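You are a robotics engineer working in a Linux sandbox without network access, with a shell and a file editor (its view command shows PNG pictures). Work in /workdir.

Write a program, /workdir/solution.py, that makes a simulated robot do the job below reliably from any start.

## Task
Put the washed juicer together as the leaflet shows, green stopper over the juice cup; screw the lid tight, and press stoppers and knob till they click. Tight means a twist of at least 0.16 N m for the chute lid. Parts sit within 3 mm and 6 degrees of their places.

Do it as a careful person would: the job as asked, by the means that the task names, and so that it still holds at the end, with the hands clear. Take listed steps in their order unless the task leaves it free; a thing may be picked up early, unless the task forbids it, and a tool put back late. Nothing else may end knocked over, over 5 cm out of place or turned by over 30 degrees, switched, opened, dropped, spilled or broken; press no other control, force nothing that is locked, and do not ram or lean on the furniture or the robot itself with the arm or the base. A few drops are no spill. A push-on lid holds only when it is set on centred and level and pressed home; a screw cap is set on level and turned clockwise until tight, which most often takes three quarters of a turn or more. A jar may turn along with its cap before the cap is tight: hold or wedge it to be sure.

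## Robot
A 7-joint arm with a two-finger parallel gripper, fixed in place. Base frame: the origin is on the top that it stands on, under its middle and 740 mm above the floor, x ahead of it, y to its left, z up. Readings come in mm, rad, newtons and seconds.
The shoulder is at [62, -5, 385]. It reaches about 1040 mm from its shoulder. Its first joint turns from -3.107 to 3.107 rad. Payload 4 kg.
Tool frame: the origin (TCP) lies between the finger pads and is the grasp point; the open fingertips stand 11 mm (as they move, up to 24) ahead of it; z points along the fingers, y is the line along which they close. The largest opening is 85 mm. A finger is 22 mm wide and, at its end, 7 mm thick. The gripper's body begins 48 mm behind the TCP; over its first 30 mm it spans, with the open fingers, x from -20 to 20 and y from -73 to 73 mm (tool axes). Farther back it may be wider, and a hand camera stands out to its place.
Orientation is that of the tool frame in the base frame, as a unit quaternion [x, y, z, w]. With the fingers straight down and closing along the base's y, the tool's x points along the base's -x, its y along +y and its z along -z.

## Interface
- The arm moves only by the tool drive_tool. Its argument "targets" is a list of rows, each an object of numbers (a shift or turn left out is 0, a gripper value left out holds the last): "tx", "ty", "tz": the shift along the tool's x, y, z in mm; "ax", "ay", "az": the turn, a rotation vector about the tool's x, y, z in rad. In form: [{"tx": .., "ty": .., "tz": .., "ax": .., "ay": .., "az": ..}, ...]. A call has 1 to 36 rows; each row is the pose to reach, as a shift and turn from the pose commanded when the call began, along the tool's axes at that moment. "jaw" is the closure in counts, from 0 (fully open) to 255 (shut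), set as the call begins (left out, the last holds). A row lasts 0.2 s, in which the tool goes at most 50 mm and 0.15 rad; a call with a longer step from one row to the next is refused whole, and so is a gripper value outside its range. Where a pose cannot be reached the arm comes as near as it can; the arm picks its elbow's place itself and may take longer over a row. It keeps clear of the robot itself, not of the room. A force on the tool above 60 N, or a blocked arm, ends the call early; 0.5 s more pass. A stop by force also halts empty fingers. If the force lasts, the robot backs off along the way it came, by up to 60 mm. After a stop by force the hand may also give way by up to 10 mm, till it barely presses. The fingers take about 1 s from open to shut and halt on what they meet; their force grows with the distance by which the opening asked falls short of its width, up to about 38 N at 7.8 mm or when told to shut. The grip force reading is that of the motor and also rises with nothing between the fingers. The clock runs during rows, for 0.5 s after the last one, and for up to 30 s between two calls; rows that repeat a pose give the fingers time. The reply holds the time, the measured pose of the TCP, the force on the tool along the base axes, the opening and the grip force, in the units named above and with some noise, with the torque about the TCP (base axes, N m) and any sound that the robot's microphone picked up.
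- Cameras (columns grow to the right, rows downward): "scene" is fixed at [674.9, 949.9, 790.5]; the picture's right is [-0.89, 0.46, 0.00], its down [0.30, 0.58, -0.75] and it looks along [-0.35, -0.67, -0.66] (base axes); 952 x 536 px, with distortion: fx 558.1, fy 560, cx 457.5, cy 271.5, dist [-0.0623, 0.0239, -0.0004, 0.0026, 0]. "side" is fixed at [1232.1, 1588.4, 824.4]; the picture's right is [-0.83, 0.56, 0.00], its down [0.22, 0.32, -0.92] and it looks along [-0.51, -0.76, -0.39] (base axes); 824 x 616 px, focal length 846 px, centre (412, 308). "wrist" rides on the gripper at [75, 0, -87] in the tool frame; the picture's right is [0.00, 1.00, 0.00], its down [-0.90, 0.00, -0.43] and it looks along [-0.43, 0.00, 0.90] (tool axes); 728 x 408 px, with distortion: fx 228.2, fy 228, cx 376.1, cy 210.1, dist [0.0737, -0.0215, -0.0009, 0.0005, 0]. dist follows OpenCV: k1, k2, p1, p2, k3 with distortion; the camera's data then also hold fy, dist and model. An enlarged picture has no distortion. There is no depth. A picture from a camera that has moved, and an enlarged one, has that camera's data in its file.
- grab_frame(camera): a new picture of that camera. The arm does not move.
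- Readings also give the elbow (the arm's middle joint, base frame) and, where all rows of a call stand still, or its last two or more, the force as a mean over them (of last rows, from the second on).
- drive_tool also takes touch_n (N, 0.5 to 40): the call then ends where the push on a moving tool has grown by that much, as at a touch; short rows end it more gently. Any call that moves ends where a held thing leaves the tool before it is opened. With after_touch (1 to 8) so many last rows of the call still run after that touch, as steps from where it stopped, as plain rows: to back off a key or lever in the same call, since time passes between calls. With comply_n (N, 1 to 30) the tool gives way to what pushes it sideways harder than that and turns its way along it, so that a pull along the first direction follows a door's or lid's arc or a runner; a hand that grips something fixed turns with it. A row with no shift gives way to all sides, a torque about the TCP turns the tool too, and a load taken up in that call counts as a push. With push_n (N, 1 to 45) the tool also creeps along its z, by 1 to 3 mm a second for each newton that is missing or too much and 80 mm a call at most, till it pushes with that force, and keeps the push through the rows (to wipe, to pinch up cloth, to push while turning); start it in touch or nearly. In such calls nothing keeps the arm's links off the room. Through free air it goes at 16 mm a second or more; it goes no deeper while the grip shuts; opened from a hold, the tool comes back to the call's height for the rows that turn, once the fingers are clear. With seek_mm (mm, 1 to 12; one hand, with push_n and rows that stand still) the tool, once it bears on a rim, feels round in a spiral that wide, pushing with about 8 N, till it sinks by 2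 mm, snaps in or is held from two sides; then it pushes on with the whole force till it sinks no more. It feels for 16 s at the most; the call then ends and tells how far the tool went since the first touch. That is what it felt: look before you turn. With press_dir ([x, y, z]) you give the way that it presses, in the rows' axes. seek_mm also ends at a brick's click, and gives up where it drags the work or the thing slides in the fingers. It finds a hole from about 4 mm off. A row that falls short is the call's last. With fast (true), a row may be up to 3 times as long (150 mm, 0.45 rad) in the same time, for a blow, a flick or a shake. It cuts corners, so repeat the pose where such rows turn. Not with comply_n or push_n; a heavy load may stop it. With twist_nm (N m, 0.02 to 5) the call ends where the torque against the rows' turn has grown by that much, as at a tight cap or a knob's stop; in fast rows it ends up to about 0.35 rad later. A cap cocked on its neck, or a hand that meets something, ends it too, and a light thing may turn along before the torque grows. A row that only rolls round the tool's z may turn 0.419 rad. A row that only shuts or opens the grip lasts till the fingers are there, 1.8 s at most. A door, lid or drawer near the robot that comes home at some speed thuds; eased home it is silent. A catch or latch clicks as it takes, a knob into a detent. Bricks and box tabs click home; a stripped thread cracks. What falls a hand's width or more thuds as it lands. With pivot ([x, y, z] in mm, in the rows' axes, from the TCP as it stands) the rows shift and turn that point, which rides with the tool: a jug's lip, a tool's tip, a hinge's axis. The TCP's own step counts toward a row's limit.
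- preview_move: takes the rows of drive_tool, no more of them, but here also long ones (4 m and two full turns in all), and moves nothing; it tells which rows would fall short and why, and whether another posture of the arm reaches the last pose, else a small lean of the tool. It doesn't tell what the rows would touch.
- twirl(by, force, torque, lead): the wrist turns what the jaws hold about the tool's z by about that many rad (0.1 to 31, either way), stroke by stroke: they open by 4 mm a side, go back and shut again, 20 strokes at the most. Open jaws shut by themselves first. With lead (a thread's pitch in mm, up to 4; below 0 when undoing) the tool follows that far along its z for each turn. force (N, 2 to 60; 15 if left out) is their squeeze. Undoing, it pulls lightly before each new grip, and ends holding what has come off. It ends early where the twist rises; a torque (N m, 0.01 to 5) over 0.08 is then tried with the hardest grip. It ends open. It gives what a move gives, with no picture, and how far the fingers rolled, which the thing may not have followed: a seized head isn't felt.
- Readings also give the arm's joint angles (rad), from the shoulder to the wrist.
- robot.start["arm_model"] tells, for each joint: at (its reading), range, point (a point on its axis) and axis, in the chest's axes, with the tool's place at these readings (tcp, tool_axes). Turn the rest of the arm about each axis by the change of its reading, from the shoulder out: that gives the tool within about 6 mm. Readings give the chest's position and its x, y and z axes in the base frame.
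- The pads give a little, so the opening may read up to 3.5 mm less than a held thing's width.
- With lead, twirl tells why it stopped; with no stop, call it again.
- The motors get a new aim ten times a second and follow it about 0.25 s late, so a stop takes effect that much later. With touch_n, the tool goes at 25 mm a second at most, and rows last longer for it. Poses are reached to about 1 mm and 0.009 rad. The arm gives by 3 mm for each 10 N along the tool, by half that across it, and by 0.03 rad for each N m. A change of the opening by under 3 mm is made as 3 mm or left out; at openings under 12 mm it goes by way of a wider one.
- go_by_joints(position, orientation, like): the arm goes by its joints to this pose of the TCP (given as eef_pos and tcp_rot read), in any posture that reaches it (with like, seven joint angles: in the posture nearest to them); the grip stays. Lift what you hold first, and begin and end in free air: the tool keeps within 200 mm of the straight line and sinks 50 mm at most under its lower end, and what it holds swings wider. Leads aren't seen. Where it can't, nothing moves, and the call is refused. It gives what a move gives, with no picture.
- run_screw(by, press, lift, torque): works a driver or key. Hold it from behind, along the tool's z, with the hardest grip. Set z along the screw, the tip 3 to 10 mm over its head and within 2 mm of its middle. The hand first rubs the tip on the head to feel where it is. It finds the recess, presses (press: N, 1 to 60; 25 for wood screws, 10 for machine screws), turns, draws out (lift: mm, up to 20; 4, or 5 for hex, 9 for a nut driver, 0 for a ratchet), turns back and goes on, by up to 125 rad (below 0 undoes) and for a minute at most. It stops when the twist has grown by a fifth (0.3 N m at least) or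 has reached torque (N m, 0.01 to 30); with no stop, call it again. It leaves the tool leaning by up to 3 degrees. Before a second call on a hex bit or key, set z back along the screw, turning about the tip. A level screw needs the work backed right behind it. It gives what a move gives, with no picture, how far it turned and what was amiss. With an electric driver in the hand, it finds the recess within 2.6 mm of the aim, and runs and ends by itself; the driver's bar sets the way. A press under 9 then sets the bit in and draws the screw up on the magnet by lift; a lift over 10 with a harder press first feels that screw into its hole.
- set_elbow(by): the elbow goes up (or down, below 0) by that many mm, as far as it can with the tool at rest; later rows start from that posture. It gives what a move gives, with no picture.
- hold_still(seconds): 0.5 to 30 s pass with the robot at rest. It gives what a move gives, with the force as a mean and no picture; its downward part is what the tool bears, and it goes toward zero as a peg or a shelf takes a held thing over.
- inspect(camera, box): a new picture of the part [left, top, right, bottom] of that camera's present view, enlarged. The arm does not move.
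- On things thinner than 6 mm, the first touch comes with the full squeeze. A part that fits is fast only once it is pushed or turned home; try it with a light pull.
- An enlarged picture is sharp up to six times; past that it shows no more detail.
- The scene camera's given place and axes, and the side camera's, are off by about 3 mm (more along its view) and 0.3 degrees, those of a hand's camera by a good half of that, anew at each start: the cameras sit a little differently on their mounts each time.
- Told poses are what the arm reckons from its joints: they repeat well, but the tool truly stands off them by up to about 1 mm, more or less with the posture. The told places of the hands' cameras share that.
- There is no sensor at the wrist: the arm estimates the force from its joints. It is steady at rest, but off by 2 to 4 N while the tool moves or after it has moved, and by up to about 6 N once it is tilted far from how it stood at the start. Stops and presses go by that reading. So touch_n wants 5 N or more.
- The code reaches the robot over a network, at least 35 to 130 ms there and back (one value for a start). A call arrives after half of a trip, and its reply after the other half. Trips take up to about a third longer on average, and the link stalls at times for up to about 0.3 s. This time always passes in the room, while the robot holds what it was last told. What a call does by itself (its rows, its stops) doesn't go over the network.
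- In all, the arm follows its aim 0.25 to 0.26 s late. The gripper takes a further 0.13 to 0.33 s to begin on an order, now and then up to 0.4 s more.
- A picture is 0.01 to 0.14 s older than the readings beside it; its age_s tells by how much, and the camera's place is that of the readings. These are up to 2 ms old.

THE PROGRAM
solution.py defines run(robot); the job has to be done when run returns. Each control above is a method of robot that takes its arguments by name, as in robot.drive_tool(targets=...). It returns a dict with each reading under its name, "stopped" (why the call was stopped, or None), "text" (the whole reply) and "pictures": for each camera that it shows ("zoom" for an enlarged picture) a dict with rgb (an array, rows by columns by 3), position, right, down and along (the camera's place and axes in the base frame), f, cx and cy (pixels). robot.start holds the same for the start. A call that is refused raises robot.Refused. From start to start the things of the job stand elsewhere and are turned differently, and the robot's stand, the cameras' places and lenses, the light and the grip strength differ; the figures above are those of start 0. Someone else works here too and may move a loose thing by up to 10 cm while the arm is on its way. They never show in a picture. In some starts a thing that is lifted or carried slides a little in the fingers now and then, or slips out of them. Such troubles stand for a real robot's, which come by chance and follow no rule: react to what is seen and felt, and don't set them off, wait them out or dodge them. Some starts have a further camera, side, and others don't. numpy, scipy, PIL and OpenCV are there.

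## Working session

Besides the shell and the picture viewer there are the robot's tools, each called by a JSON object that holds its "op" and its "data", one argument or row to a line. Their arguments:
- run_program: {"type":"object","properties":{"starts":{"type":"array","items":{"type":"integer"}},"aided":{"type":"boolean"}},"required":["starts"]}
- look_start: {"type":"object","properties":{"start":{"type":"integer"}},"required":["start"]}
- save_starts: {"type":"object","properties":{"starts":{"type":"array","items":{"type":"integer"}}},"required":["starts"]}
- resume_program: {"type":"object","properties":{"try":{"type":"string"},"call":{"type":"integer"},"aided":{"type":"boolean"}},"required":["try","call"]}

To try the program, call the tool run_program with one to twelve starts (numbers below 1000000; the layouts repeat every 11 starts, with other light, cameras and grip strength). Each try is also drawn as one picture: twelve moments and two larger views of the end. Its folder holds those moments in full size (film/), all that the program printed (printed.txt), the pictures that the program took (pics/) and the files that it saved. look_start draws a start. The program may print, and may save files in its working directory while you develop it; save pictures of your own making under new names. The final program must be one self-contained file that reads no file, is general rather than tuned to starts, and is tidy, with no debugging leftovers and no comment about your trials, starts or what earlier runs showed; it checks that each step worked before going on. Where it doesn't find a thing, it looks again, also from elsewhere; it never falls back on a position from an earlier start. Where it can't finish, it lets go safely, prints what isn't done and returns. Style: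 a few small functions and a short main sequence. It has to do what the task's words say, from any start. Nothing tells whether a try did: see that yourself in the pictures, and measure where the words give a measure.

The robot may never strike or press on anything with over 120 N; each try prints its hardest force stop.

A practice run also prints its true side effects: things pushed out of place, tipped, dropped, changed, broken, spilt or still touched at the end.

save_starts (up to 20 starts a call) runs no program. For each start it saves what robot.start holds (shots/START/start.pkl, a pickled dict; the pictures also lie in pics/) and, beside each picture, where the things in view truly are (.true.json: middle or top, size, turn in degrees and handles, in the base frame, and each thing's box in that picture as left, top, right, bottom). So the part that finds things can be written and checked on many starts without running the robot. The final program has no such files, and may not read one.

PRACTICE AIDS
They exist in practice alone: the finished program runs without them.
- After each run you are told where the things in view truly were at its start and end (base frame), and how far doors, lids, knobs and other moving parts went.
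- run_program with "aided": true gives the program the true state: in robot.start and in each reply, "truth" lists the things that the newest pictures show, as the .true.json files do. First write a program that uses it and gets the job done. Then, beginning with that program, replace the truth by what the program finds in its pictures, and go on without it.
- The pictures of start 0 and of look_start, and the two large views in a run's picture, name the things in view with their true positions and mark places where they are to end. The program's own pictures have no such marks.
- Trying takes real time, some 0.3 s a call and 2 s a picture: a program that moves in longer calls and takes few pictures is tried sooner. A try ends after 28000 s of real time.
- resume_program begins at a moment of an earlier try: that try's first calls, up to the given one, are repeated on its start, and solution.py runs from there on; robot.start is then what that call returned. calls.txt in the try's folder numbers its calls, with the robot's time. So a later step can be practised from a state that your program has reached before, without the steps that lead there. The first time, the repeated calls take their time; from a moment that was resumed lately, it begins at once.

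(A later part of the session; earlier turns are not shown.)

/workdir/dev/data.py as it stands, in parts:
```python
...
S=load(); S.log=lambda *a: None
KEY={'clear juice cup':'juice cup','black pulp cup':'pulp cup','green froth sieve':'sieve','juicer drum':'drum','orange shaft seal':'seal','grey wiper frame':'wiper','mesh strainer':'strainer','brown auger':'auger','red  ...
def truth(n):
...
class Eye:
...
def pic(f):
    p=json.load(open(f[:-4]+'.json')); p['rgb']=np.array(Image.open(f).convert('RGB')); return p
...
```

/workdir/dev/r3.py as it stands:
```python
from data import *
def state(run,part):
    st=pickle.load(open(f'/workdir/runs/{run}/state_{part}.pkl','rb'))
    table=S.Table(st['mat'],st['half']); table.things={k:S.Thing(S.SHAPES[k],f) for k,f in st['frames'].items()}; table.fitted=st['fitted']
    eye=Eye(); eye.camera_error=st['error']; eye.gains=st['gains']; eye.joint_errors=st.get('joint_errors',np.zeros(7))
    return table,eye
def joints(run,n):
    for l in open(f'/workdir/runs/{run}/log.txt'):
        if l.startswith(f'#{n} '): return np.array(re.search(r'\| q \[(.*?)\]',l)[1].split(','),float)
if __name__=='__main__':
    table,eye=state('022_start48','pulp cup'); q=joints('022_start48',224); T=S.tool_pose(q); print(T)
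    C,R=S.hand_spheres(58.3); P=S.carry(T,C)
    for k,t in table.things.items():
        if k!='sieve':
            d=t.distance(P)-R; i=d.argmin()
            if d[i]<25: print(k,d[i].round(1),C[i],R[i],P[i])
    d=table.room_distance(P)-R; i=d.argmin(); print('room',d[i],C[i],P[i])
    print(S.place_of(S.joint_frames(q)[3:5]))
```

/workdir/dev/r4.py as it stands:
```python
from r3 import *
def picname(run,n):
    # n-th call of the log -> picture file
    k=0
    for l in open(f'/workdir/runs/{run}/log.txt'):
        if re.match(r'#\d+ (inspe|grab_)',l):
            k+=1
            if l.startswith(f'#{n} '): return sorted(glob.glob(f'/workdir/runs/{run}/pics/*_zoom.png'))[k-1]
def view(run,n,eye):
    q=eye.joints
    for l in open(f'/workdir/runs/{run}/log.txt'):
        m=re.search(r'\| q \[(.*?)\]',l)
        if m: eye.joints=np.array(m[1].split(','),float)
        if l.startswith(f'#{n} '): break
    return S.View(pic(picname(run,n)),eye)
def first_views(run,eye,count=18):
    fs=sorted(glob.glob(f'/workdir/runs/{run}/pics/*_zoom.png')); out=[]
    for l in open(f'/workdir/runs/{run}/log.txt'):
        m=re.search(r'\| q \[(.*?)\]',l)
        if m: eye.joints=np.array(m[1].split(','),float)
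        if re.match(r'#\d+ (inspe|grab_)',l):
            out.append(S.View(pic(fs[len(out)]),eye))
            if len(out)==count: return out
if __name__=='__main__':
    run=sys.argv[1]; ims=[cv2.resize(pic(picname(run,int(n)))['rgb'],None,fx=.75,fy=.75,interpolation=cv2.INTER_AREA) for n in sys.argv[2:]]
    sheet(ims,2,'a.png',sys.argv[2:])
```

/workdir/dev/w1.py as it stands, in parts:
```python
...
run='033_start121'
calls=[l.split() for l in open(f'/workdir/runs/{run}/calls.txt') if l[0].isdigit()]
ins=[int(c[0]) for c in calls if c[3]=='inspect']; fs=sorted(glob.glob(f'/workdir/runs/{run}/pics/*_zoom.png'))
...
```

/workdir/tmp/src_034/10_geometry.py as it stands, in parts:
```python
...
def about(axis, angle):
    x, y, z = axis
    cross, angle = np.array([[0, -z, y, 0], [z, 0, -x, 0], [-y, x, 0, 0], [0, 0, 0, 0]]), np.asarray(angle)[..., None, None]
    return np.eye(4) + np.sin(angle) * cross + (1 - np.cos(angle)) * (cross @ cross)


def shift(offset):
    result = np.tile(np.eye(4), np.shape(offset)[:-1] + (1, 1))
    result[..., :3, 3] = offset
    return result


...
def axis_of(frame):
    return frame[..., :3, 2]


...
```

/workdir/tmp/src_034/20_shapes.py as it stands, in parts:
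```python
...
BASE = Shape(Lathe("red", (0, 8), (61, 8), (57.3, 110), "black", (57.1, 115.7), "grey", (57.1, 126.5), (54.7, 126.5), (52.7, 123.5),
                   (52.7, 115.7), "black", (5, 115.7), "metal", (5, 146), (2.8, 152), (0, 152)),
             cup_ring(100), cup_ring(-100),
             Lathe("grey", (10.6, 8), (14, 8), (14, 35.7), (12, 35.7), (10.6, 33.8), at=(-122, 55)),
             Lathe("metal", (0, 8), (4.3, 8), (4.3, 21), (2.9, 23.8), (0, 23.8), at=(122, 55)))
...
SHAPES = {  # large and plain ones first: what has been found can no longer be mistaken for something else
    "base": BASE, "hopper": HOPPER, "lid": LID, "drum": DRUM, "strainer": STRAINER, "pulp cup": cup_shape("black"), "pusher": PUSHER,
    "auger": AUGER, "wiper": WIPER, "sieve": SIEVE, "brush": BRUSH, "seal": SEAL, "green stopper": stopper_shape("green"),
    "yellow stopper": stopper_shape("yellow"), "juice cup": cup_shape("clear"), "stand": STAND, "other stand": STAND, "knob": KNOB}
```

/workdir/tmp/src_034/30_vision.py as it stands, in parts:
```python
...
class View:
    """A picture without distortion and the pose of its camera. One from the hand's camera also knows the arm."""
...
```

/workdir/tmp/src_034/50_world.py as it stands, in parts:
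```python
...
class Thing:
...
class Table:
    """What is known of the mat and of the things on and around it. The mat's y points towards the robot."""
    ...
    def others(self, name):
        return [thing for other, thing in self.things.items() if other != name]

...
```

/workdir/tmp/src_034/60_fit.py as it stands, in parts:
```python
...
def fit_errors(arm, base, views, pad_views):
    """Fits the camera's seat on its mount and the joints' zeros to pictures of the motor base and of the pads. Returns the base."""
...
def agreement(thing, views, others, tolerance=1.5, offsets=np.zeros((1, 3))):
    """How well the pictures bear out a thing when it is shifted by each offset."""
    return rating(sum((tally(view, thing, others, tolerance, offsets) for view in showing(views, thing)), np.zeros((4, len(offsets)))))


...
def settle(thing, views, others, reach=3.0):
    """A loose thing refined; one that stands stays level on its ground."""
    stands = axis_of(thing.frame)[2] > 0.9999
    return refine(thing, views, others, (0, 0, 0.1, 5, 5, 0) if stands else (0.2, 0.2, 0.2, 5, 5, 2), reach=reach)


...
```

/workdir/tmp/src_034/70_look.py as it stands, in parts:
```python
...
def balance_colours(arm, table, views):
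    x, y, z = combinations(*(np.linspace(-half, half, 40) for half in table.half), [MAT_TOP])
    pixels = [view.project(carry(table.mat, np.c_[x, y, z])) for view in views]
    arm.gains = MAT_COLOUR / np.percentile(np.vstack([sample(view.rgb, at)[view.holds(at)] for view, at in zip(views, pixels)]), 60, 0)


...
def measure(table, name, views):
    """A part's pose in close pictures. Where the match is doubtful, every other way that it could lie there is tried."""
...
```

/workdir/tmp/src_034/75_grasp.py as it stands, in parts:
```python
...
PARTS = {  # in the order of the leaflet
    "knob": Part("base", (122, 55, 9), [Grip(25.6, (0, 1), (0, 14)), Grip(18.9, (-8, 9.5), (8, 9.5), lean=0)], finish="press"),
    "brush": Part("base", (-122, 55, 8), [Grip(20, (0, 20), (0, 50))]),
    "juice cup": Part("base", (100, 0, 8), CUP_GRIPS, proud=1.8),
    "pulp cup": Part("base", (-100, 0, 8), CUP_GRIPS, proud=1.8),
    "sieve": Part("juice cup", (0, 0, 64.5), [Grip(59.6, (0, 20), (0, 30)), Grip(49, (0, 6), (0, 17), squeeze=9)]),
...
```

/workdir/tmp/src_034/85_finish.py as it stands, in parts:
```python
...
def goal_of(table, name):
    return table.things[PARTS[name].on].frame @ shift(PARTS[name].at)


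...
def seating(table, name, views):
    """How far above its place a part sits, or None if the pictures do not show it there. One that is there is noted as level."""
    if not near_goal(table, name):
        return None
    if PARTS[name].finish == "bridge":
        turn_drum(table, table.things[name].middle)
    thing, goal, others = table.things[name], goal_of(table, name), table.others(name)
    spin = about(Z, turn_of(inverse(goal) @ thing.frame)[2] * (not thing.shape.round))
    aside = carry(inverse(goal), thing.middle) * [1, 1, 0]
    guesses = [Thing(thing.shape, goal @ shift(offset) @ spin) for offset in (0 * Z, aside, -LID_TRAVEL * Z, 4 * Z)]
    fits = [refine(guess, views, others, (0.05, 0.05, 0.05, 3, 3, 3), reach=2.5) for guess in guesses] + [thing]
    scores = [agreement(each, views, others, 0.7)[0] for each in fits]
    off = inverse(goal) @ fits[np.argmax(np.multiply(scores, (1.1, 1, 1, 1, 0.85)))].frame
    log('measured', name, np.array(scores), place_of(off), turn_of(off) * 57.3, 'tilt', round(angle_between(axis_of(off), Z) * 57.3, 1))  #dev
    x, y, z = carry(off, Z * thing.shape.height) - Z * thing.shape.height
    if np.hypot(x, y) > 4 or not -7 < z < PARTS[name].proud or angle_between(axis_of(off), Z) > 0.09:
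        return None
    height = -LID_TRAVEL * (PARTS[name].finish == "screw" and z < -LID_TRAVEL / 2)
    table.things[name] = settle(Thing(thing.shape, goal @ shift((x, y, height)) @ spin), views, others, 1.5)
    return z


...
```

View /workdir/pics/b.png

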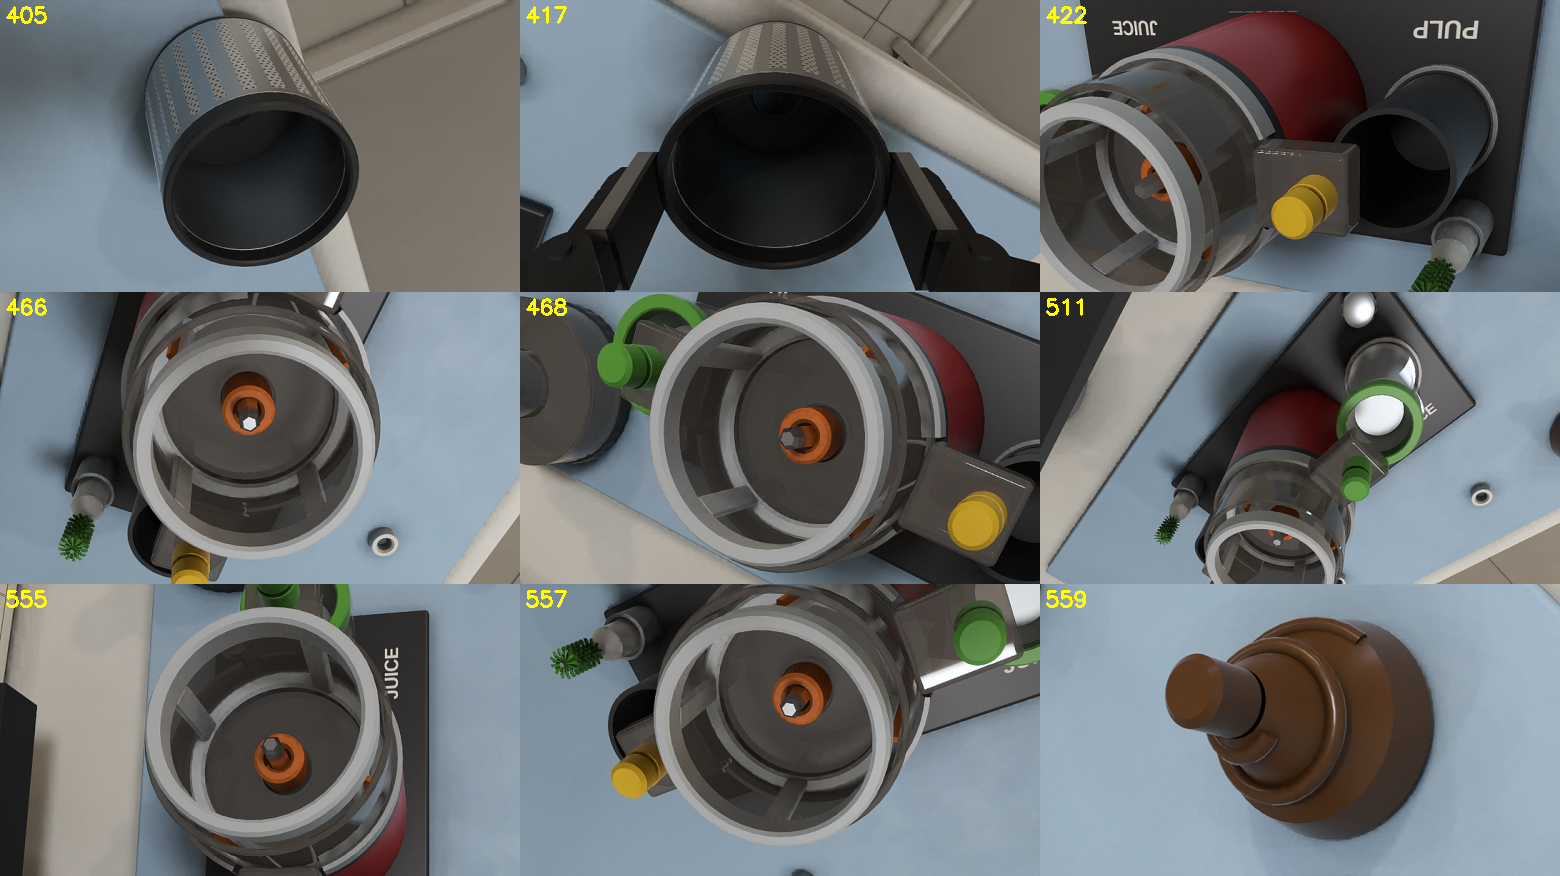

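View /workdir/pics/a.png

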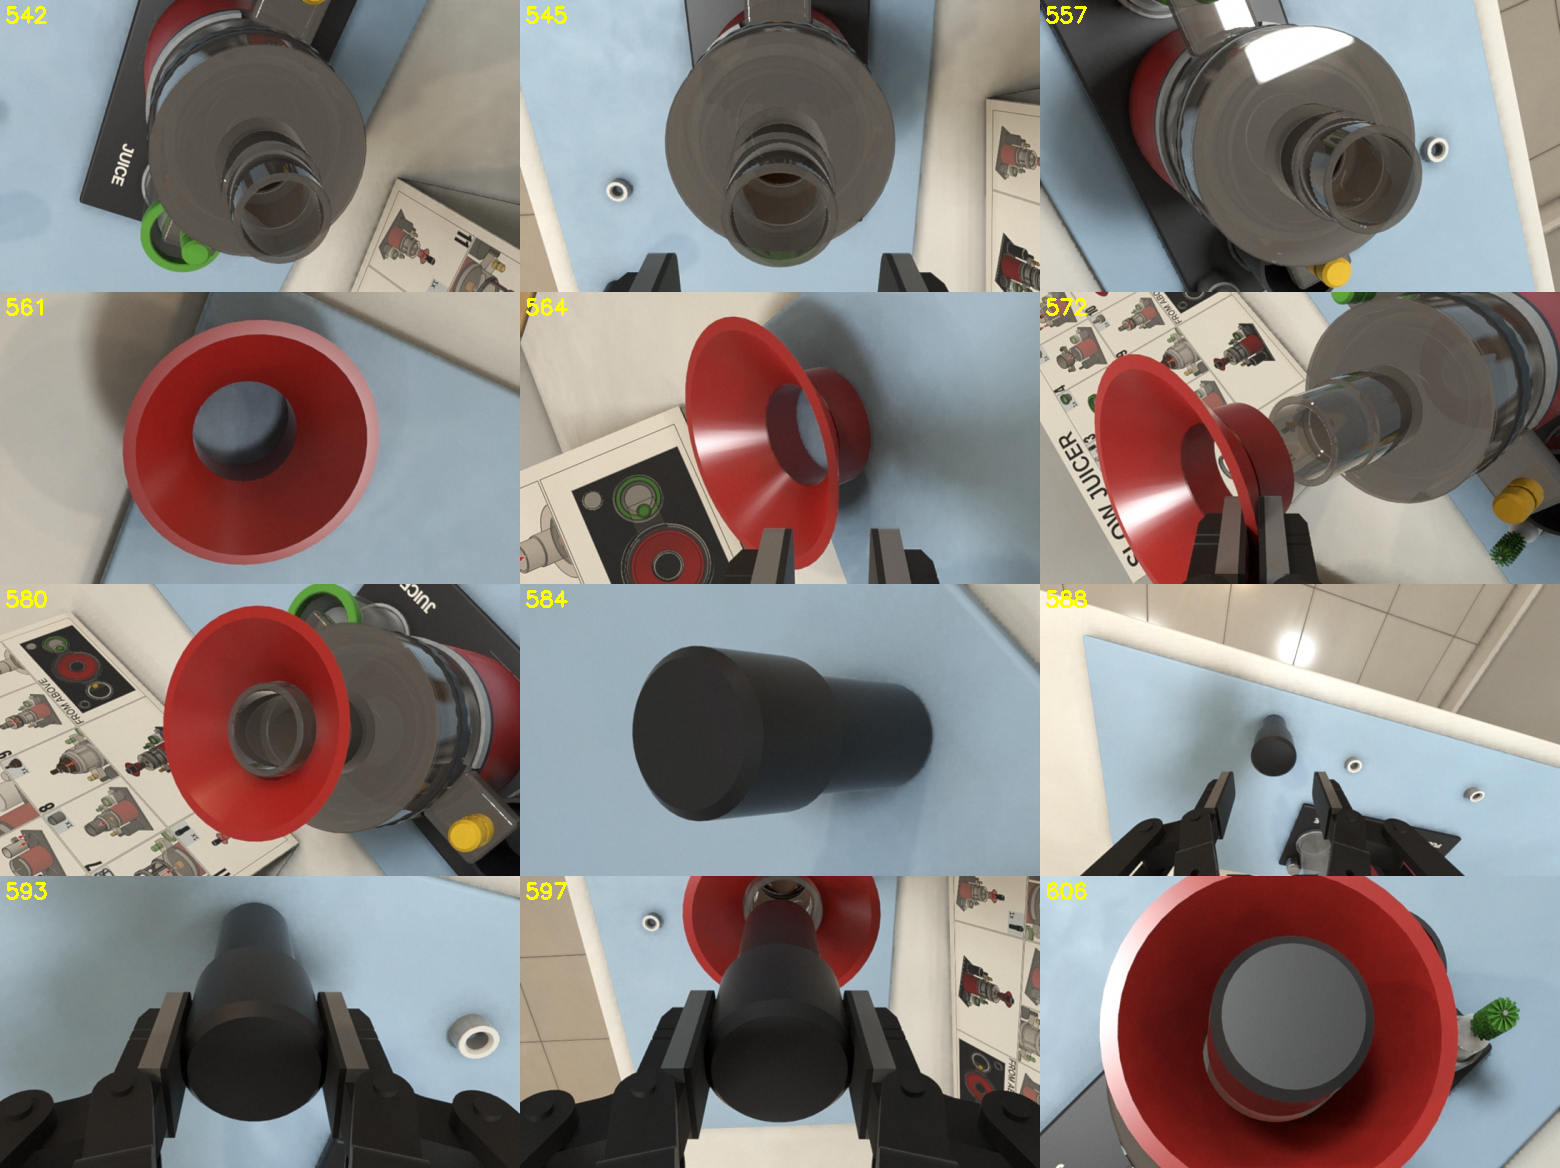

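```bash
cd /workdir && export OMP_NUM_THREADS=1 OPENBLAS_NUM_THREADS=1 && python3 - <<'EOF'
import re,glob,collections,numpy as np
D=collections.defaultdict(list)
for f in sorted(glob.glob('runs/0[23][0-9]_start*/log.txt')):
    if int(f.split('/')[1][:3])<29: continue
    s=None
    for l in open(f):
        if l.startswith('study '): s=(l[6:l.index('[')].strip(),float(re.findall(r'\[([^\]]*)\]',l)[0]))
        if l.startswith('STATE') and s: D[s[0]].append(s[1]); s=None
for k,v in D.items(): print(f'{k:15s}',len(v),np.percentile(v,[0,10,50,100]).round(2))
EOF
cat > dev/w8.py <<'EOF'
from data import *
from S import *
run='034_start134'
calls=[l.split() for l in open(f'/workdir/runs/{run}/calls.txt') if l[0].isdigit()]
ins=[int(c[0]) for c in calls if c[3]=='inspect']; fs=sorted(glob.glob(f'/workdir/runs/{run}/pics/*_zoom.png'))
eye=Eye()
def V(n,op=85.):
    eye.opening=op; return S.View(pic(fs[ins.index(n)]),eye)
vs=[V(n) for n in ins[:18]]
bf=shift([302.4,147.2,12])@about(Z,np.pi/2)
table=Table(bf@shift([0,-50,-12]),np.array([450.,180])); S.balance_colours(eye,table,vs[:10]); vs=[V(n) for n in ins[:18]]
S.JOINT_SLACK=1e-6
base=S.fit_errors(eye,settle(Thing(BASE,bf),vs[:10],[]),vs[:10]+vs[10::2],vs[11::2]); print(base.middle)
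T=table.things; T['base']=base
for n in list(PARTS)[:10]: T[n]=Thing(SHAPES[n],goal_of(table,n))
table.fitted=list(PARTS)[:10]
if __name__=='__main__':
  for ns in [(466,468),(555,557)]:
    v=[V(n) for n in ns]
    for name in ('strainer','auger'):
        T[name]=Thing(SHAPES[name],goal_of(table,name)); t=measure(table,name,v); print(ns,name,agreement(t,v,table.others(name)),t.middle,axis_of(t.frame)); T.pop(name)
EOF
cat > dev/w9.py <<'EOF'
from r4 import *
from S import *
order=list(PARTS); prev={'sieve':'juice cup','drum':'sieve','yellow stopper':'drum','green stopper':'drum','seal':'drum','wiper':'seal','strainer':'wiper','auger':'strainer','lid':'auger','hopper':'lid','pusher':'hopper'}
for run in sys.argv[1:]:
    ins=[]; last={}
    for l in open(f'/workdir/runs/{run}/log.txt'):
        if l.startswith('#') and ' inspe' in l: ins.append(int(l[1:].split()[0]))
        if l.startswith('measured '): last[l[9:l.index('[')].strip()]=ins[-2:]
    out=[]
    for name,p in prev.items():
        if name=='drum': continue
        table,eye=state(run,p); eye.opening=30; v=[view(run,n,eye) for n in last[p]]; T=table.things
        T[name]=Thing(SHAPES[name],goal_of(table,name)); t=measure(table,name,v); out.append(f'{name} {agreement(t,v,table.others(name))[0]:.2f}')
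    print(run,out,flush=True)
EOF
cd dev; (timeout 200 python3 w9.py 031_start112 031_start113 031_start116 & timeout 200 python3 w8.py; timeout 120 python3 w9.py 031_start117 031_start118; wait)
```

```text
knob            22 [0.52 0.53 0.55 0.63]
brush           22 [0.48 0.51 0.58 0.67]
juice cup       21 [0.36 0.38 0.46 0.57]
pulp cup        21 [0.65 0.72 0.76 0.81]
sieve           21 [0.71 0.73 0.74 0.78]
drum            21 [0.56 0.59 0.62 0.67]
yellow stopper  21 [0.57 0.62 0.65 0.72]
green stopper   21 [0.68 0.7  0.73 0.77]
seal            20 [0.36 0.47 0.52 0.58]
wiper           20 [0.65 0.68 0.71 0.76]
strainer        19 [0.38 0.42 0.46 0.58]
auger           19 [0.44 0.47 0.5  0.56]
lid             19 [0.57 0.61 0.65 0.71]
hopper          19 [0.77 0.79 0.82 0.84]
pusher          19 [0.61 0.62 0.65 0.72]
[302.84 146.75  88.  ]
(466, 468) strainer [0.31] [307.57 139.68 169.2 ] [ 0.01 -0.01 -1.  ]
(466, 468) auger [0.15] [306.84 149.09 185.77] [0.02 0.02 1.  ]
(555, 557) strainer [0.31] [302.39 147.87 171.35] [0.01 0.01 1.  ]
(555, 557) auger [0.15] [311.02 145.84 184.72] [0.21 0.16 0.97]
031_start112 ['sieve 0.19', 'yellow stopper 0.27', 'green stopper 0.29', 'seal 0.01', 'wiper 0.17', 'strainer 0.32', 'auger 0.23', 'lid 0.19', 'hopper 0.04', 'pusher 0.17']
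031_start117 ['sieve 0.21', 'yellow stopper 0.24', 'green stopper 0.33', 'seal 0.02', 'wiper 0.13', 'strainer 0.30', 'auger 0.20', 'lid 0.24', 'hopper 0.04', 'pusher 0.13']
031_start113 ['sieve 0.28', 'yellow stopper 0.30', 'green stopper 0.33', 'seal 0.01', 'wiper 0.17', 'strainer 0.35', 'auger 0.26', 'lid 0.21', 'hopper 0.04', 'pusher 0.18']
031_start118 ['sieve 0.18', 'yellow stopper 0.32', 'green stopper 0.30', 'seal 0.01', 'wiper 0.17', 'strainer 0.33', 'auger 0.20', 'lid 0.15', 'hopper 0.02', 'pusher 0.17']
031_start116 ['sieve 0.27', 'yellow stopper 0.27', 'green stopper 0.37', 'seal 0.01', 'wiper 0.19', 'strainer 0.33', 'auger 0.21', 'lid 0.17', 'hopper 0.03', 'pusher 0.17']
```

```bash
cd /workdir; ls; ls src dev; cat src/70_look.py
```

```text
dev
pics
runs
shots
solution.py
src
start0
tmp
dev:
build.sh
c1.py
c2.py
c3.py
c4.py
c5.py
c6.py
cal0.npy
data.py
e1.py
e2.py
e3.py
e4.py
e5.py
ed.py
fake.py
kin.py
lg.sh
lib0.py
loads.py
m1.py
m2.py
m3.py
m4.py
meas.py
mkres.sh
mont.py
p1.py
p2.py
p3.py
p4.py
p5.py
p6.py
p7.py
p8.py
pick.py
prof.py
prof1.py
prof2.py
q1.py
q2.py
q3.py
q4.py
q5.py
q6.py
q7.py
r1.py
r2.py
r3.py
r4.py
r5.py
r6.py
r7.py
s1.py
s10.py
s11.py
s12.py
s13.py
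s14.py
s2.py
s3.py
s4.py
s5.py
s6.py
s7.py
s8.py
s9.py
t_all.py
t_cached.py
t_prev.py
t_study.py
t_survey.py
t_x.py
tail_log.py
u1.py
u10.py
u2.py
u3.py
u4.py
u5.py
u6.py
u7.py
u8.py
u9.py
v1.py
v10.py
v11.py
v12.py
v13.py
v14.py
v15.py
v16.py
v2.py
v3.py
v4.py
v5.py
v6.py
v7.py
v8.py
v9.py
w1.py
w2.py
w3.py
w4.py
w5.py
w6.py
w7.py
w8.py
w9.py

src:
10_geometry.py
20_shapes.py
30_vision.py
40_arm.py
50_world.py
60_fit.py
70_look.py
75_grasp.py
80_handle.py
85_finish.py
90_main.py

# ---------------------------------------------------------------- looking

FOUND = 0.38


def ball(thing, spare):
    """Points round a thing that a picture of it should hold."""
    return (thing.corners[::5, None] + spare * np.vstack([np.eye(3), -np.eye(3)])).reshape(-1, 3)


def survey(arm, table, stations):
    """Overlapping pictures across the mat, taken at these places along it."""
    views, (along, across, _) = [], table.mat[:3, :3].T
    stations = sorted(stations, reverse=bool(carry(inverse(table.mat), place_of(arm.tool))[0] > np.mean(stations)))
    for index, x in enumerate(stations):
        travel(arm, table, viewpoint(arm, table, carry(table.mat, np.array([x, -10, 30])), 480, Z + across * 0.2 * (-1) ** index, across))
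        views.append(arm.picture(carry(table.mat, np.transpose(combinations([x], [-table.half[1] - 70, table.half[1] + 60], [0, 80])))))
    return views


def whole_length(table, count):
    return np.linspace(-1, 1, count) * (table.half[0] + 60)


def balance_colours(arm, table, views):
    x, y, z = combinations(*(np.linspace(-half, half, 40) for half in table.half), [MAT_TOP])
    pixels = [view.project(carry(table.mat, np.c_[x, y, z])) for view in views]
    arm.gains = MAT_COLOUR / np.percentile(np.vstack([sample(view.rgb, at)[view.holds(at)] for view, at in zip(views, pixels)]), 60, 0)


def trace_mat(table, views):
    """Fits the mat's sides to where its blue ends in close pictures."""
    equations, steps = [], np.arange(-30, 30) + 0.5
    for outward in (X, -X, Y, -Y):
        reach, side = abs(outward[:2]) @ table.half, np.cross(Z, outward)
        along = np.linspace(-1, 1, 60) * (abs(side[:2]) @ table.half)
        points = carry(table.mat, Z * MAT_TOP + along[:, None, None] * side + (reach + steps[:, None]) * outward)
        for view in views:
            pixels = view.project(points)
            blue = (sample(view.tones, pixels) @ [-1, 1, 0] > 0.07) & (sample(view.rgb, pixels).min(-1) < 250)
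            good = view.holds(pixels).all(1) & blue[:, 0] & (np.diff(blue).sum(1) == 1)
            if carry(inverse(table.mat), place_of(view.camera)) @ outward < reach:
                equations += [(*outward[:2], -at, *abs(outward[:2]), count - 30) for at, count in zip(along[good], blue[good].sum(1))]
    equations = np.vstack([equations, 0.1 * np.eye(5, 6)])
    change = least_squares(lambda change: equations[:, :5] @ change - equations[:, 5], np.zeros(5), loss="soft_l1", f_scale=0.5).x
    table.mat, table.half = table.mat @ pose(Z * change[2], (*change[:2], 0)), table.half + change[3:]


def calibrate(arm, table, views):
    """Finds the errors of the arm and of its camera from the finger pads, and from the motor base with the hand turned several ways."""
    base, pad_views = table.things["base"], []
    along, across, _ = base.frame[:3, :3].T
    for side, wide in ((along / 2, across), (0, along), (-along / 2, across), (-across / 2, along)):
        travel(arm, table, viewpoint(arm, table, base.middle, 330, Z + side, wide))
        views = views + [arm.picture(base.corners)]
        pad_views.append(arm.picture(carry(arm.tool, 1.2 * np.vstack(PADS.ends))))
    table.things["base"] = fit_errors(arm, settle(base, views, []), views, pad_views)


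def locate(table, names, views, least=FOUND):
    """Puts those of the named things on the table that the pictures show, and returns the rest."""
    for name in names:
        score, thing = search(name, views, table)
        if score > least:
            table.things[name] = thing
    return [name for name in names if name not in table.things]


def look_for(arm, table, names, rounds):
    """Searches round by round of pictures until the named things are found.

    A fair match counts once the whole table is seen, and after mishaps a poor one too: a close look will test it."""
    views = []
    for stations in rounds:
        if names and len(stations):
            views += survey(arm, table, stations)
            names = locate(table, names, views, FOUND - 0.03 * len(table.mishaps[:4]) if len(views) > 10 else SURE)


def look_again(arm, table, names):
    """Searches for things that are not where they were, near their old places first."""
    old = [carry(inverse(table.mat), table.things.pop(name).middle)[0] for name in names]
    stations = whole_length(table, 11)
    near = np.min(abs(stations[:, None] - old), 1) < 210
    look_for(arm, table, [name for name in SHAPES if name in names], [stations[near], stations[~near], whole_length(table, 8)])


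def first_sight(arm):
    """The mat as the fixed camera shows it, if need be with the arm out of the way."""
    mat = find_mat(View(arm.robot.start["pictures"]["scene"]))
    if mat is None:
        arm.stand_clear()
        mat = find_mat(View(arm.robot.grab_frame(camera="scene")["pictures"]["scene"]))
    if mat is None:
        raise Trouble("I can't see the mat")
    return Table(*mat)


def look_over_table(arm):
    """Finds the mat, the motor base and all the parts."""
    table = first_sight(arm)
    views = survey(arm, table, whole_length(table, 10))
    balance_colours(arm, table, views)
    look_for(arm, table, locate(table, ["base"], views), [whole_length(table, 13)])
    if "base" not in table.things:
        raise Trouble("I can't find the motor base")
    calibrate(arm, table, views)
    trace_mat(table, views)
    look_for(arm, table, locate(table, list(SHAPES)[1:], views), [whole_length(table, 13)])
    return table


def close_views(arm, table, name):
    """Pictures of a standing thing from two sides, or of a lying one from one side and from both ends."""
    thing = table.things[name]
    lies = abs(axis_of(thing.frame)[2]) < 0.7
    along = unit((axis_of(thing.frame) if lies else np.cross(Z, thing.middle - SHOULDER)) * [1, 1, 0])
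    along *= np.sign(along @ (place_of(arm.tool) - thing.middle)) or 1
    across = np.cross(Z, along) * (np.sign(np.cross(Z, along) @ (SHOULDER - thing.middle)) or 1)
    views = []
    for side in (along, across, -along) if lies else (along, -along):
        travel(arm, table, viewpoint(arm, table, thing.middle, 215 + thing.shape.size, Z + 0.6 * side, name=name))
        views.append(arm.picture(ball(thing, 15)))
    return views


def missing(thing, view, others):
    """Whether a picture should show a thing and does not."""
    tallies = tally(view, thing, others, 2.5, np.zeros((1, 3)))[:, 0]
    whole = thing.shape.edges(carry(inverse(thing.frame), place_of(view.camera)))[2].sum()
    return tallies[1] > 0.4 * whole and rating(tallies) < 0.22


def study(arm, table, name):
    """Measures a loose part from close by and returns the pictures. One that lies nowhere about may have fallen into its place."""
    if name not in table.things:
        look_for(arm, table, [name], [whole_length(table, 11), whole_length(table, 8)])
    table.things.setdefault(name, Thing(SHAPES[name], goal_of(table, name)))
    views, others = close_views(arm, table, name), table.others(name)
    thing = measure(table, name, views)
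    if abs(axis_of(thing.frame) @ axis_of(table.things[name].frame)) < 0.8:
        table.things[name] = thing
        views = close_views(arm, table, name)
        thing = measure(table, name, views)
    log('study', name, agreement(thing, views, others), thing.middle, axis_of(thing.frame))  #dev
    in_the_way = [other for other, loose in table.loose().items() if other != name and overlap(thing, loose) > 4]
    if in_the_way or agreement(thing, views, others)[0] < 0.3 or any(missing(thing, view, others) for view in views):
        table.blanks.append(table.things[name])
        look_again(arm, table, [name] + in_the_way)
        raise Trouble("it is not where I last saw it")
    table.things[name] = table.grounded(rolled_level(thing))
    return views


def rolled_level(thing):
    """A round thing that leans, turned about its axis till its y is level, so that some of its holds come from straight above."""
    leans = thing.shape.round and axis_of(thing.frame)[2] <= 0.9999
    return Thing(thing.shape, thing.frame @ about(Z, np.arctan2(-thing.frame[2, 1], -thing.frame[2, 0]) * leans))


def check_base(arm, table):
    """Measures the motor base anew. If it has been pushed aside, what is fitted to it has gone along."""
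    base, others, views = table.things["base"], table.others("base"), close_views(arm, table, "base")
    seen = settle(nudged(base, views, others, span=25), views, others)
    log('base', seen.middle - base.middle, 57.3 * turn_of(inverse(base.frame) @ seen.frame), agreement(seen, views, others), agreement(base, views, others))  #dev
    keep('base', views=[dump(view) for view in views], frames={k: t.frame for k, t in table.things.items()}, error=arm.camera_error, joint_errors=arm.joint_errors, gains=arm.gains)  #dev
    if length(seen.corners - base.corners).max() > 3 and agreement(seen, views, others)[0] > 1.3 * agreement(base, views, others)[0]:
        for name in ["base"] + table.fitted:
            table.things[name] = Thing(SHAPES[name], seen.frame @ inverse(base.frame) @ table.things[name].frame)


def measure(table, name, views):
    """A part's pose in close pictures. Where the match is doubtful, every other way that it could lie there is tried."""
    others = table.others(name)
    thing = polish(rivals(table.things[name], table), views, others)
    if agreement(thing, views, others)[0] < SURE and thing.shape.round and not near_goal(table, name):
        thing = polish([thing] + lying(thing.shape, views, table, thing.middle), views, others)
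    return polish(rivals(thing, table), views, others)


def rivals(thing, table):
    """The thing and the poses that it is easily mistaken for."""
    shape, middle, axis = thing.shape, thing.middle, axis_of(thing.frame)
    hinge = unit(np.cross(Z, axis + 1e-6 * X))
    swung = lambda angle: shift(middle) @ about(hinge, angle) @ shift(-middle) @ thing.frame
    frames = [thing.frame, swung(np.pi), *(swung(angle) for angle in ((0.02,) if axis[2] > 0.9999 else (-0.25, 0.25)))]
    frames += [shift((*middle[:2], level)) for level in table.levels(middle, 10) if shape.round and 0.8 < abs(axis[2]) < 0.9999]
    return [Thing(shape, frame) for frame in frames]


def polish(guesses, views, others):
    """Of the poses near these guesses the one that matches close pictures best. Standing counts as likelier than lying."""
    def mark(thing):
        upward = thing.frame[2, 2]
        return agreement(thing, views, others, 0.7)[0] * (1.1 if upward > 0.9999 else 0.9 if upward < -0.9 else 1)

    starts = [Thing(thing.shape, thing.frame @ shift(Z * along)) for thing in (nudged(guess, views, others) for guess in guesses)
              for along in ((0, -2.5, 2.5) if abs(thing.frame[2, 2]) < 0.7 else (0,))]
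    return max((settle(start, views, others, 2) for start in starts), key=mark)


def nudged(thing, views, others, axes=(X, Y), span=6.4):
    """The thing shifted along two axes to where it matches the pictures best."""
    steps = np.arange(-span, span + 0.1, 0.8 if span < 7 else 1)
    offsets = np.transpose(combinations(steps, steps)) @ axes
    scores = agreement(thing, views, others, 1, offsets) - 0.003 * length(offsets)
    return Thing(thing.shape, shift(offsets[np.argmax(scores)]) @ thing.frame)
```

```bash
cd /workdir; cat dev/w8.py; cat dev/build.sh; cat dev/ed.py; ls -la solution.py tmp/solution_034.py; cmp solution.py tmp/solution_034.py && echo same; cat src/9*.py
```

```text
from data import *
from S import *
run='034_start134'
calls=[l.split() for l in open(f'/workdir/runs/{run}/calls.txt') if l[0].isdigit()]
ins=[int(c[0]) for c in calls if c[3]=='inspect']; fs=sorted(glob.glob(f'/workdir/runs/{run}/pics/*_zoom.png'))
eye=Eye()
def V(n,op=85.):
    eye.opening=op; return S.View(pic(fs[ins.index(n)]),eye)
vs=[V(n) for n in ins[:18]]
bf=shift([302.4,147.2,12])@about(Z,np.pi/2)
table=Table(bf@shift([0,-50,-12]),np.array([450.,180])); S.balance_colours(eye,table,vs[:10]); vs=[V(n) for n in ins[:18]]
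S.JOINT_SLACK=1e-6
base=S.fit_errors(eye,settle(Thing(BASE,bf),vs[:10],[]),vs[:10]+vs[10::2],vs[11::2]); print(base.middle)
T=table.things; T['base']=base
for n in list(PARTS)[:10]: T[n]=Thing(SHAPES[n],goal_of(table,n))
table.fitted=list(PARTS)[:10]
if __name__=='__main__':
  for ns in [(466,468),(555,557)]:
    v=[V(n) for n in ns]
    for name in ('strainer','auger'):
        T[name]=Thing(SHAPES[name],goal_of(table,name)); t=measure(table,name,v); print(ns,name,agreement(t,v,table.others(name)),t.middle,axis_of(t.frame)); T.pop(name)
#!/bin/bash
cd /workdir; if [ -n "$1" ]; then cat src/*.py dev/tail_log.py "$@" > solution.py; else cat src/*.py | grep -v '#dev$' > solution.py; fi
python3 -c "import ast;ast.parse(open('solution.py').read())"
import os
def sub(f,a,b):
    f='/workdir/'+f if os.path.exists('/workdir/'+f) else '/workdir/src/'+f
    s=open(f).read(); assert s.count(a)==1,(f,a,s.count(a)); open(f,'w').write(s.replace(a,b))
-rw-r--r-- 1 agent agent 94975 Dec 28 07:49 solution.py
-rw-r--r-- 1 agent agent 94975 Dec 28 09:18 tmp/solution_034.py
same


# ---------------------------------------------------------------- the job

def face_robot(table, name):
    """The seal is the same both ways up: the end that is easier to reach counts as its top."""
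    thing = table.things[name]
    if name == "seal" and axis_of(thing.frame) @ (2 * Z + unit((SHOULDER - thing.middle) * [1, 1, 0])) < 0:
        table.things[name] = Thing(thing.shape, thing.frame @ pose(X * np.pi, Z * thing.shape.height))


def recover(arm, table):
    """Takes what is still in the fingers back to where it came from, lowers it till it bears, and lets go."""
    with suppress(Trouble, arm.robot.Refused):
        if arm.load:
            put_down(arm, table, arm.origin)
    with suppress(Trouble, arm.robot.Refused):
        if arm.load:
            arm.glide(shift(-Z * (arm.carried.corners[:, 2].min() + 4)) @ arm.tool, step=4, touch_n=7)
    with suppress(Trouble, arm.robot.Refused):
        let_go(arm, table)
        check_base(arm, table)


def fit_part(arm, table, name):
    """Looks at a part and moves it until it is seen in its place, then makes it fast."""
    arm.clicks, table.mishaps = 0, []
    arm.robot.watch = name  #dev
    for attempt in range(16):
        try:
            if attempt in (7, 12) and name in table.things and not near_goal(table, name):
                look_again(arm, table, [name])
            views = study(arm, table, name)
            face_robot(table, name)
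            if seating(table, name, views) is not None:
                finish(arm, table, name, views)
                table.fitted.append(name)
                return
            advance(arm, table, name, views, wary=attempt < 5)
        except (Trouble, arm.robot.Refused) as trouble:
            print(f"{name}: {trouble}")
            log(f"TROUBLE {name}: {trouble}")  #dev
            table.mishaps.append(table.heading)
            recover(arm, table)
    raise Trouble(f"the {name} does not go into its place")


def run(robot):
    arm, to_do = Arm(robot), list(PARTS)
    try:
        table = look_over_table(arm)
        while to_do:
            fit_part(arm, table, to_do[0])
            to_do.pop(0)
        print("The juicer is put together.")
    except (Trouble, robot.Refused) as trouble:
        print(f"Stopped, because {trouble}. Not done: {', '.join(to_do)}.")
    arm.stand_clear()
```

```bash
cd /workdir; cat src/85_finish.py; grep -n "def near_goal" -A14 src/*.py; grep -n "def seating" -A30 src/*.py; grep -n "^SURE" src/*.py; grep -n "blanks" src/*.py
```

```text
# ---------------------------------------------------------------- checking, pressing and screwing

LID_TRAVEL = 3.8  # how far the lid sinks from resting on the drum to tight


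def goal_of(table, name):
    return table.things[PARTS[name].on].frame @ shift(PARTS[name].at)


def near_goal(table, name):
    return length(table.things[name].middle - carry(goal_of(table, name), SHAPES[name].middle)) < 12


def seating(table, name, views):
    """How far above its place a part sits, or None if the pictures do not show it there. One that is there is noted as level."""
    if not near_goal(table, name):
        return None
    if PARTS[name].finish == "bridge":
        turn_drum(table, table.things[name].middle)
    thing, goal, others = table.things[name], goal_of(table, name), table.others(name)
    spin = about(Z, turn_of(inverse(goal) @ thing.frame)[2] * (not thing.shape.round))
    aside = carry(inverse(goal), thing.middle) * [1, 1, 0]
    guesses = [Thing(thing.shape, goal @ shift(offset) @ spin) for offset in (0 * Z, aside, -LID_TRAVEL * Z, 4 * Z)]
    fits = [refine(guess, views, others, (0.05, 0.05, 0.05, 3, 3, 3), reach=2.5) for guess in guesses] + [thing]
    scores = [agreement(each, views, others, 0.7)[0] for each in fits]
    off = inverse(goal) @ fits[np.argmax(np.multiply(scores, (1.1, 1, 1, 1, 0.85)))].frame
    log('measured', name, np.array(scores), place_of(off), turn_of(off) * 57.3, 'tilt', round(angle_between(axis_of(off), Z) * 57.3, 1))  #dev
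    x, y, z = carry(off, Z * thing.shape.height) - Z * thing.shape.height
    if np.hypot(x, y) > 4 or not -7 < z < PARTS[name].proud or angle_between(axis_of(off), Z) > 0.09:
        return None
    height = -LID_TRAVEL * (PARTS[name].finish == "screw" and z < -LID_TRAVEL / 2)
    table.things[name] = settle(Thing(thing.shape, goal @ shift((x, y, height)) @ spin), views, others, 1.5)
    return z


def press_down(arm, table, name, tools, costs, opening, limit):
    """Presses on a part from the easiest of these tool poses till it clicks.

    The arm gives under the load, so short steps keep the hand over its mark, and rock it till both fingers bear alike."""
    tool = tools[np.argmin(costs + awkwardness(table, shift(Z * 5) @ tools, opening, opening, name) + table.effort(tools, arm.joints)[1].min(0))]
    travel(arm, table, shift(Z * 30) @ tool, opening, [tool])
    arm.set_jaw(opening)
    tool = aim(arm, table, name, table.things[name]) @ tool
    arm.home_in(shift(Z * 3) @ tool)
    clicks, pushed = arm.clicks, np.zeros(3)
    for _ in range(16):
        step = (place_of(tool) - place_of(arm.tool)) * [1.5, 1.5, 0] - Z * np.clip((limit - arm.force[2]) / 3, 0, 2.5)
        rock = np.clip(0.033 * arm.torque @ tool[:3, 0], -0.012, 0.012) * (arm.force[2] > 10)
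        arm.drive(np.array([shift(step) @ arm.tool @ about(X, rock)] * 3))
        pushed += step
        if arm.clicks > clicks or arm.force[2] > limit - 3 or arm.stopped or arm.tool[2, 3] < tool[2, 3] - 9:
            break
    log('pressed', name, arm.clicks - clicks, arm.force, place_of(arm.tool) - place_of(tool))  #dev
    arm.glide(shift(-pushed) @ arm.tool, step=8)
    arm.glide(shift(Z * 45) @ arm.tool)


def press_knob(arm, table, name):
    """Presses the knob home with the shut fingers."""
    top = carry(table.things[name].frame, Z * KNOB.height)
    azimuth, lean, roll = combinations(full_turn(8), [0, 0.15, 0.3], full_turn(12))
    tools = shift(top) @ about(Z, azimuth) @ about(Y, np.pi + lean) @ about(Z, roll + azimuth) @ shift(-Z * tip_reach(0))
    press_down(arm, table, name, tools, 10 * lean, 0, 42)


def press_stopper(arm, table, name):
    """Presses a stopper with one open finger while the other bears on the drum's rim, as the loose drum would tip otherwise.

    The pads curl inwards under load, so the finger's inner edge is set outside the stopper's axis; how far varies from try to try."""
    drum, rim, outside = table.things["drum"].frame, np.array([50.4, 0, DRUM.height + 0.7]), (4.5, 3.5, 5.5)[len(table.mishaps) % 3]
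    top = carry(inverse(drum) @ table.things[name].frame, Z * (SHAPES[name].height + 1))
    apart = np.arccos((top[:2] @ top[:2] + rim[0] ** 2 - (FULLY_OPEN - outside + 2) ** 2) / (2 * length(top[:2]) * rim[0]))
    tools = []
    for side in (apart, -apart):
        across = unit(carry(about(Z, np.arctan2(top[1], top[0]) + side), rim) - top)
        down = unit(across * across[2] - Z)
        tool = shift(top + across * (FULLY_OPEN / 2 - outside) - down * tip_reach(FULLY_OPEN))
        tool[:3, :3] = np.c_[np.cross(across, down), across, down]
        tools += [drum @ tool, drum @ tool @ about(Z, np.pi)]
    press_down(arm, table, name, np.array(tools), 0, FULLY_OPEN, 54)


def screw_tight(arm, table, name, views):
    """Turns the lid by its chute till the twist rises, and sees that it has gone down its thread."""
    frame = table.things[name].frame
    reach_round(arm, table, name, best_move(table, name, frame, frame), views)
    arm.call("twirl", by=12, force=25, torque=0.25, lead=4)
    tight = "torque asked for" in (arm.stopped or "")
    let_go(arm, table)
    table.things[name] = Thing(LID, goal_of(table, name) @ shift(-Z * LID_TRAVEL))
    height = seating(table, name, study(arm, table, name))
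    if not tight or height is None or height > -LID_TRAVEL / 2:
        raise Trouble("it is not tight yet")


def finish(arm, table, name, views):
    """Makes a part that sits in its place fast, if it is one that has to be."""
    how = PARTS[name].finish
    if how == "screw":
        screw_tight(arm, table, name, views)
    elif how and not arm.clicks:
        (press_knob if how == "press" else press_stopper)(arm, table, name)
        if not arm.clicks:
            raise Trouble("it has not clicked")
src/85_finish.py:12:def near_goal(table, name):
src/85_finish.py-13-    return length(table.things[name].middle - carry(goal_of(table, name), SHAPES[name].middle)) < 12
src/85_finish.py-14-
src/85_finish.py-15-
src/85_finish.py-16-def seating(table, name, views):
src/85_finish.py-17-    """How far above its place a part sits, or None if the pictures do not show it there. One that is there is noted as level."""
src/85_finish.py-18-    if not near_goal(table, name):
src/85_finish.py-19-        return None
src/85_finish.py-20-    if PARTS[name].finish == "bridge":
src/85_finish.py-21-        turn_drum(table, table.things[name].middle)
src/85_finish.py-22-    thing, goal, others = table.things[name], goal_of(table, name), table.others(name)
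src/85_finish.py-23-    spin = about(Z, turn_of(inverse(goal) @ thing.frame)[2] * (not thing.shape.round))
src/85_finish.py-24-    aside = carry(inverse(goal), thing.middle) * [1, 1, 0]
src/85_finish.py-25-    guesses = [Thing(thing.shape, goal @ shift(offset) @ spin) for offset in (0 * Z, aside, -LID_TRAVEL * Z, 4 * Z)]
src/85_finish.py-26-    fits = [refine(guess, views, others, (0.05, 0.05, 0.05, 3, 3, 3), reach=2.5) for guess in guesses] + [thing]
src/85_finish.py:16:def seating(table, name, views):
src/85_finish.py-17-    """How far above its place a part sits, or None if the pictures do not show it there. One that is there is noted as level."""
src/85_finish.py-18-    if not near_goal(table, name):
src/85_finish.py-19-        return None
src/85_finish.py-20-    if PARTS[name].finish == "bridge":
src/85_finish.py-21-        turn_drum(table, table.things[name].middle)
src/85_finish.py-22-    thing, goal, others = table.things[name], goal_of(table, name), table.others(name)
src/85_finish.py-23-    spin = about(Z, turn_of(inverse(goal) @ thing.frame)[2] * (not thing.shape.round))
src/85_finish.py-24-    aside = carry(inverse(goal), thing.middle) * [1, 1, 0]
src/85_finish.py-25-    guesses = [Thing(thing.shape, goal @ shift(offset) @ spin) for offset in (0 * Z, aside, -LID_TRAVEL * Z, 4 * Z)]
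src/85_finish.py-26-    fits = [refine(guess, views, others, (0.05, 0.05, 0.05, 3, 3, 3), reach=2.5) for guess in guesses] + [thing]
src/85_finish.py-27-    scores = [agreement(each, views, others, 0.7)[0] for each in fits]
src/85_finish.py-28-    off = inverse(goal) @ fits[np.argmax(np.multiply(scores, (1.1, 1, 1, 1, 0.85)))].frame
src/85_finish.py-29-    log('measured', name, np.array(scores), place_of(off), turn_of(off) * 57.3, 'tilt', round(angle_between(axis_of(off), Z) * 57.3, 1))  #dev
src/85_finish.py-30-    x, y, z = carry(off, Z * thing.shape.height) - Z * thing.shape.height
src/85_finish.py-31-    if np.hypot(x, y) > 4 or not -7 < z < PARTS[name].proud or angle_between(axis_of(off), Z) > 0.09:
src/85_finish.py-32-        return None
src/85_finish.py-33-    height = -LID_TRAVEL * (PARTS[name].finish == "screw" and z < -LID_TRAVEL / 2)
src/85_finish.py-34-    table.things[name] = settle(Thing(thing.shape, goal @ shift((x, y, height)) @ spin), views, others, 1.5)
src/85_finish.py-35-    return z
src/85_finish.py-36-
src/85_finish.py-37-
src/85_finish.py-38-def press_down(arm, table, name, tools, costs, opening, limit):
src/85_finish.py-39-    """Presses on a part from the easiest of these tool poses till it clicks.
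src/85_finish.py-40-
src/85_finish.py-41-    The arm gives under the load, so short steps keep the hand over its mark, and rock it till both fingers bear alike."""
src/85_finish.py-42-    tool = tools[np.argmin(costs + awkwardness(table, shift(Z * 5) @ tools, opening, opening, name) + table.effort(tools, arm.joints)[1].min(0))]
src/85_finish.py-43-    travel(arm, table, shift(Z * 30) @ tool, opening, [tool])
src/85_finish.py-44-    arm.set_jaw(opening)
src/85_finish.py-45-    tool = aim(arm, table, name, table.things[name]) @ tool
src/85_finish.py-46-    arm.home_in(shift(Z * 3) @ tool)
src/60_fit.py:6:SURE = 0.55  # an agreement that leaves no doubt
src/50_world.py:31:        self.blanks = []  # things that a close look did not bear out
src/50_world.py:41:        return 0.85 ** sum(blank.shape is thing.shape and length(blank.middle - thing.middle) < 15 for blank in self.blanks)
src/70_look.py:149:        table.blanks.append(table.things[name])
```

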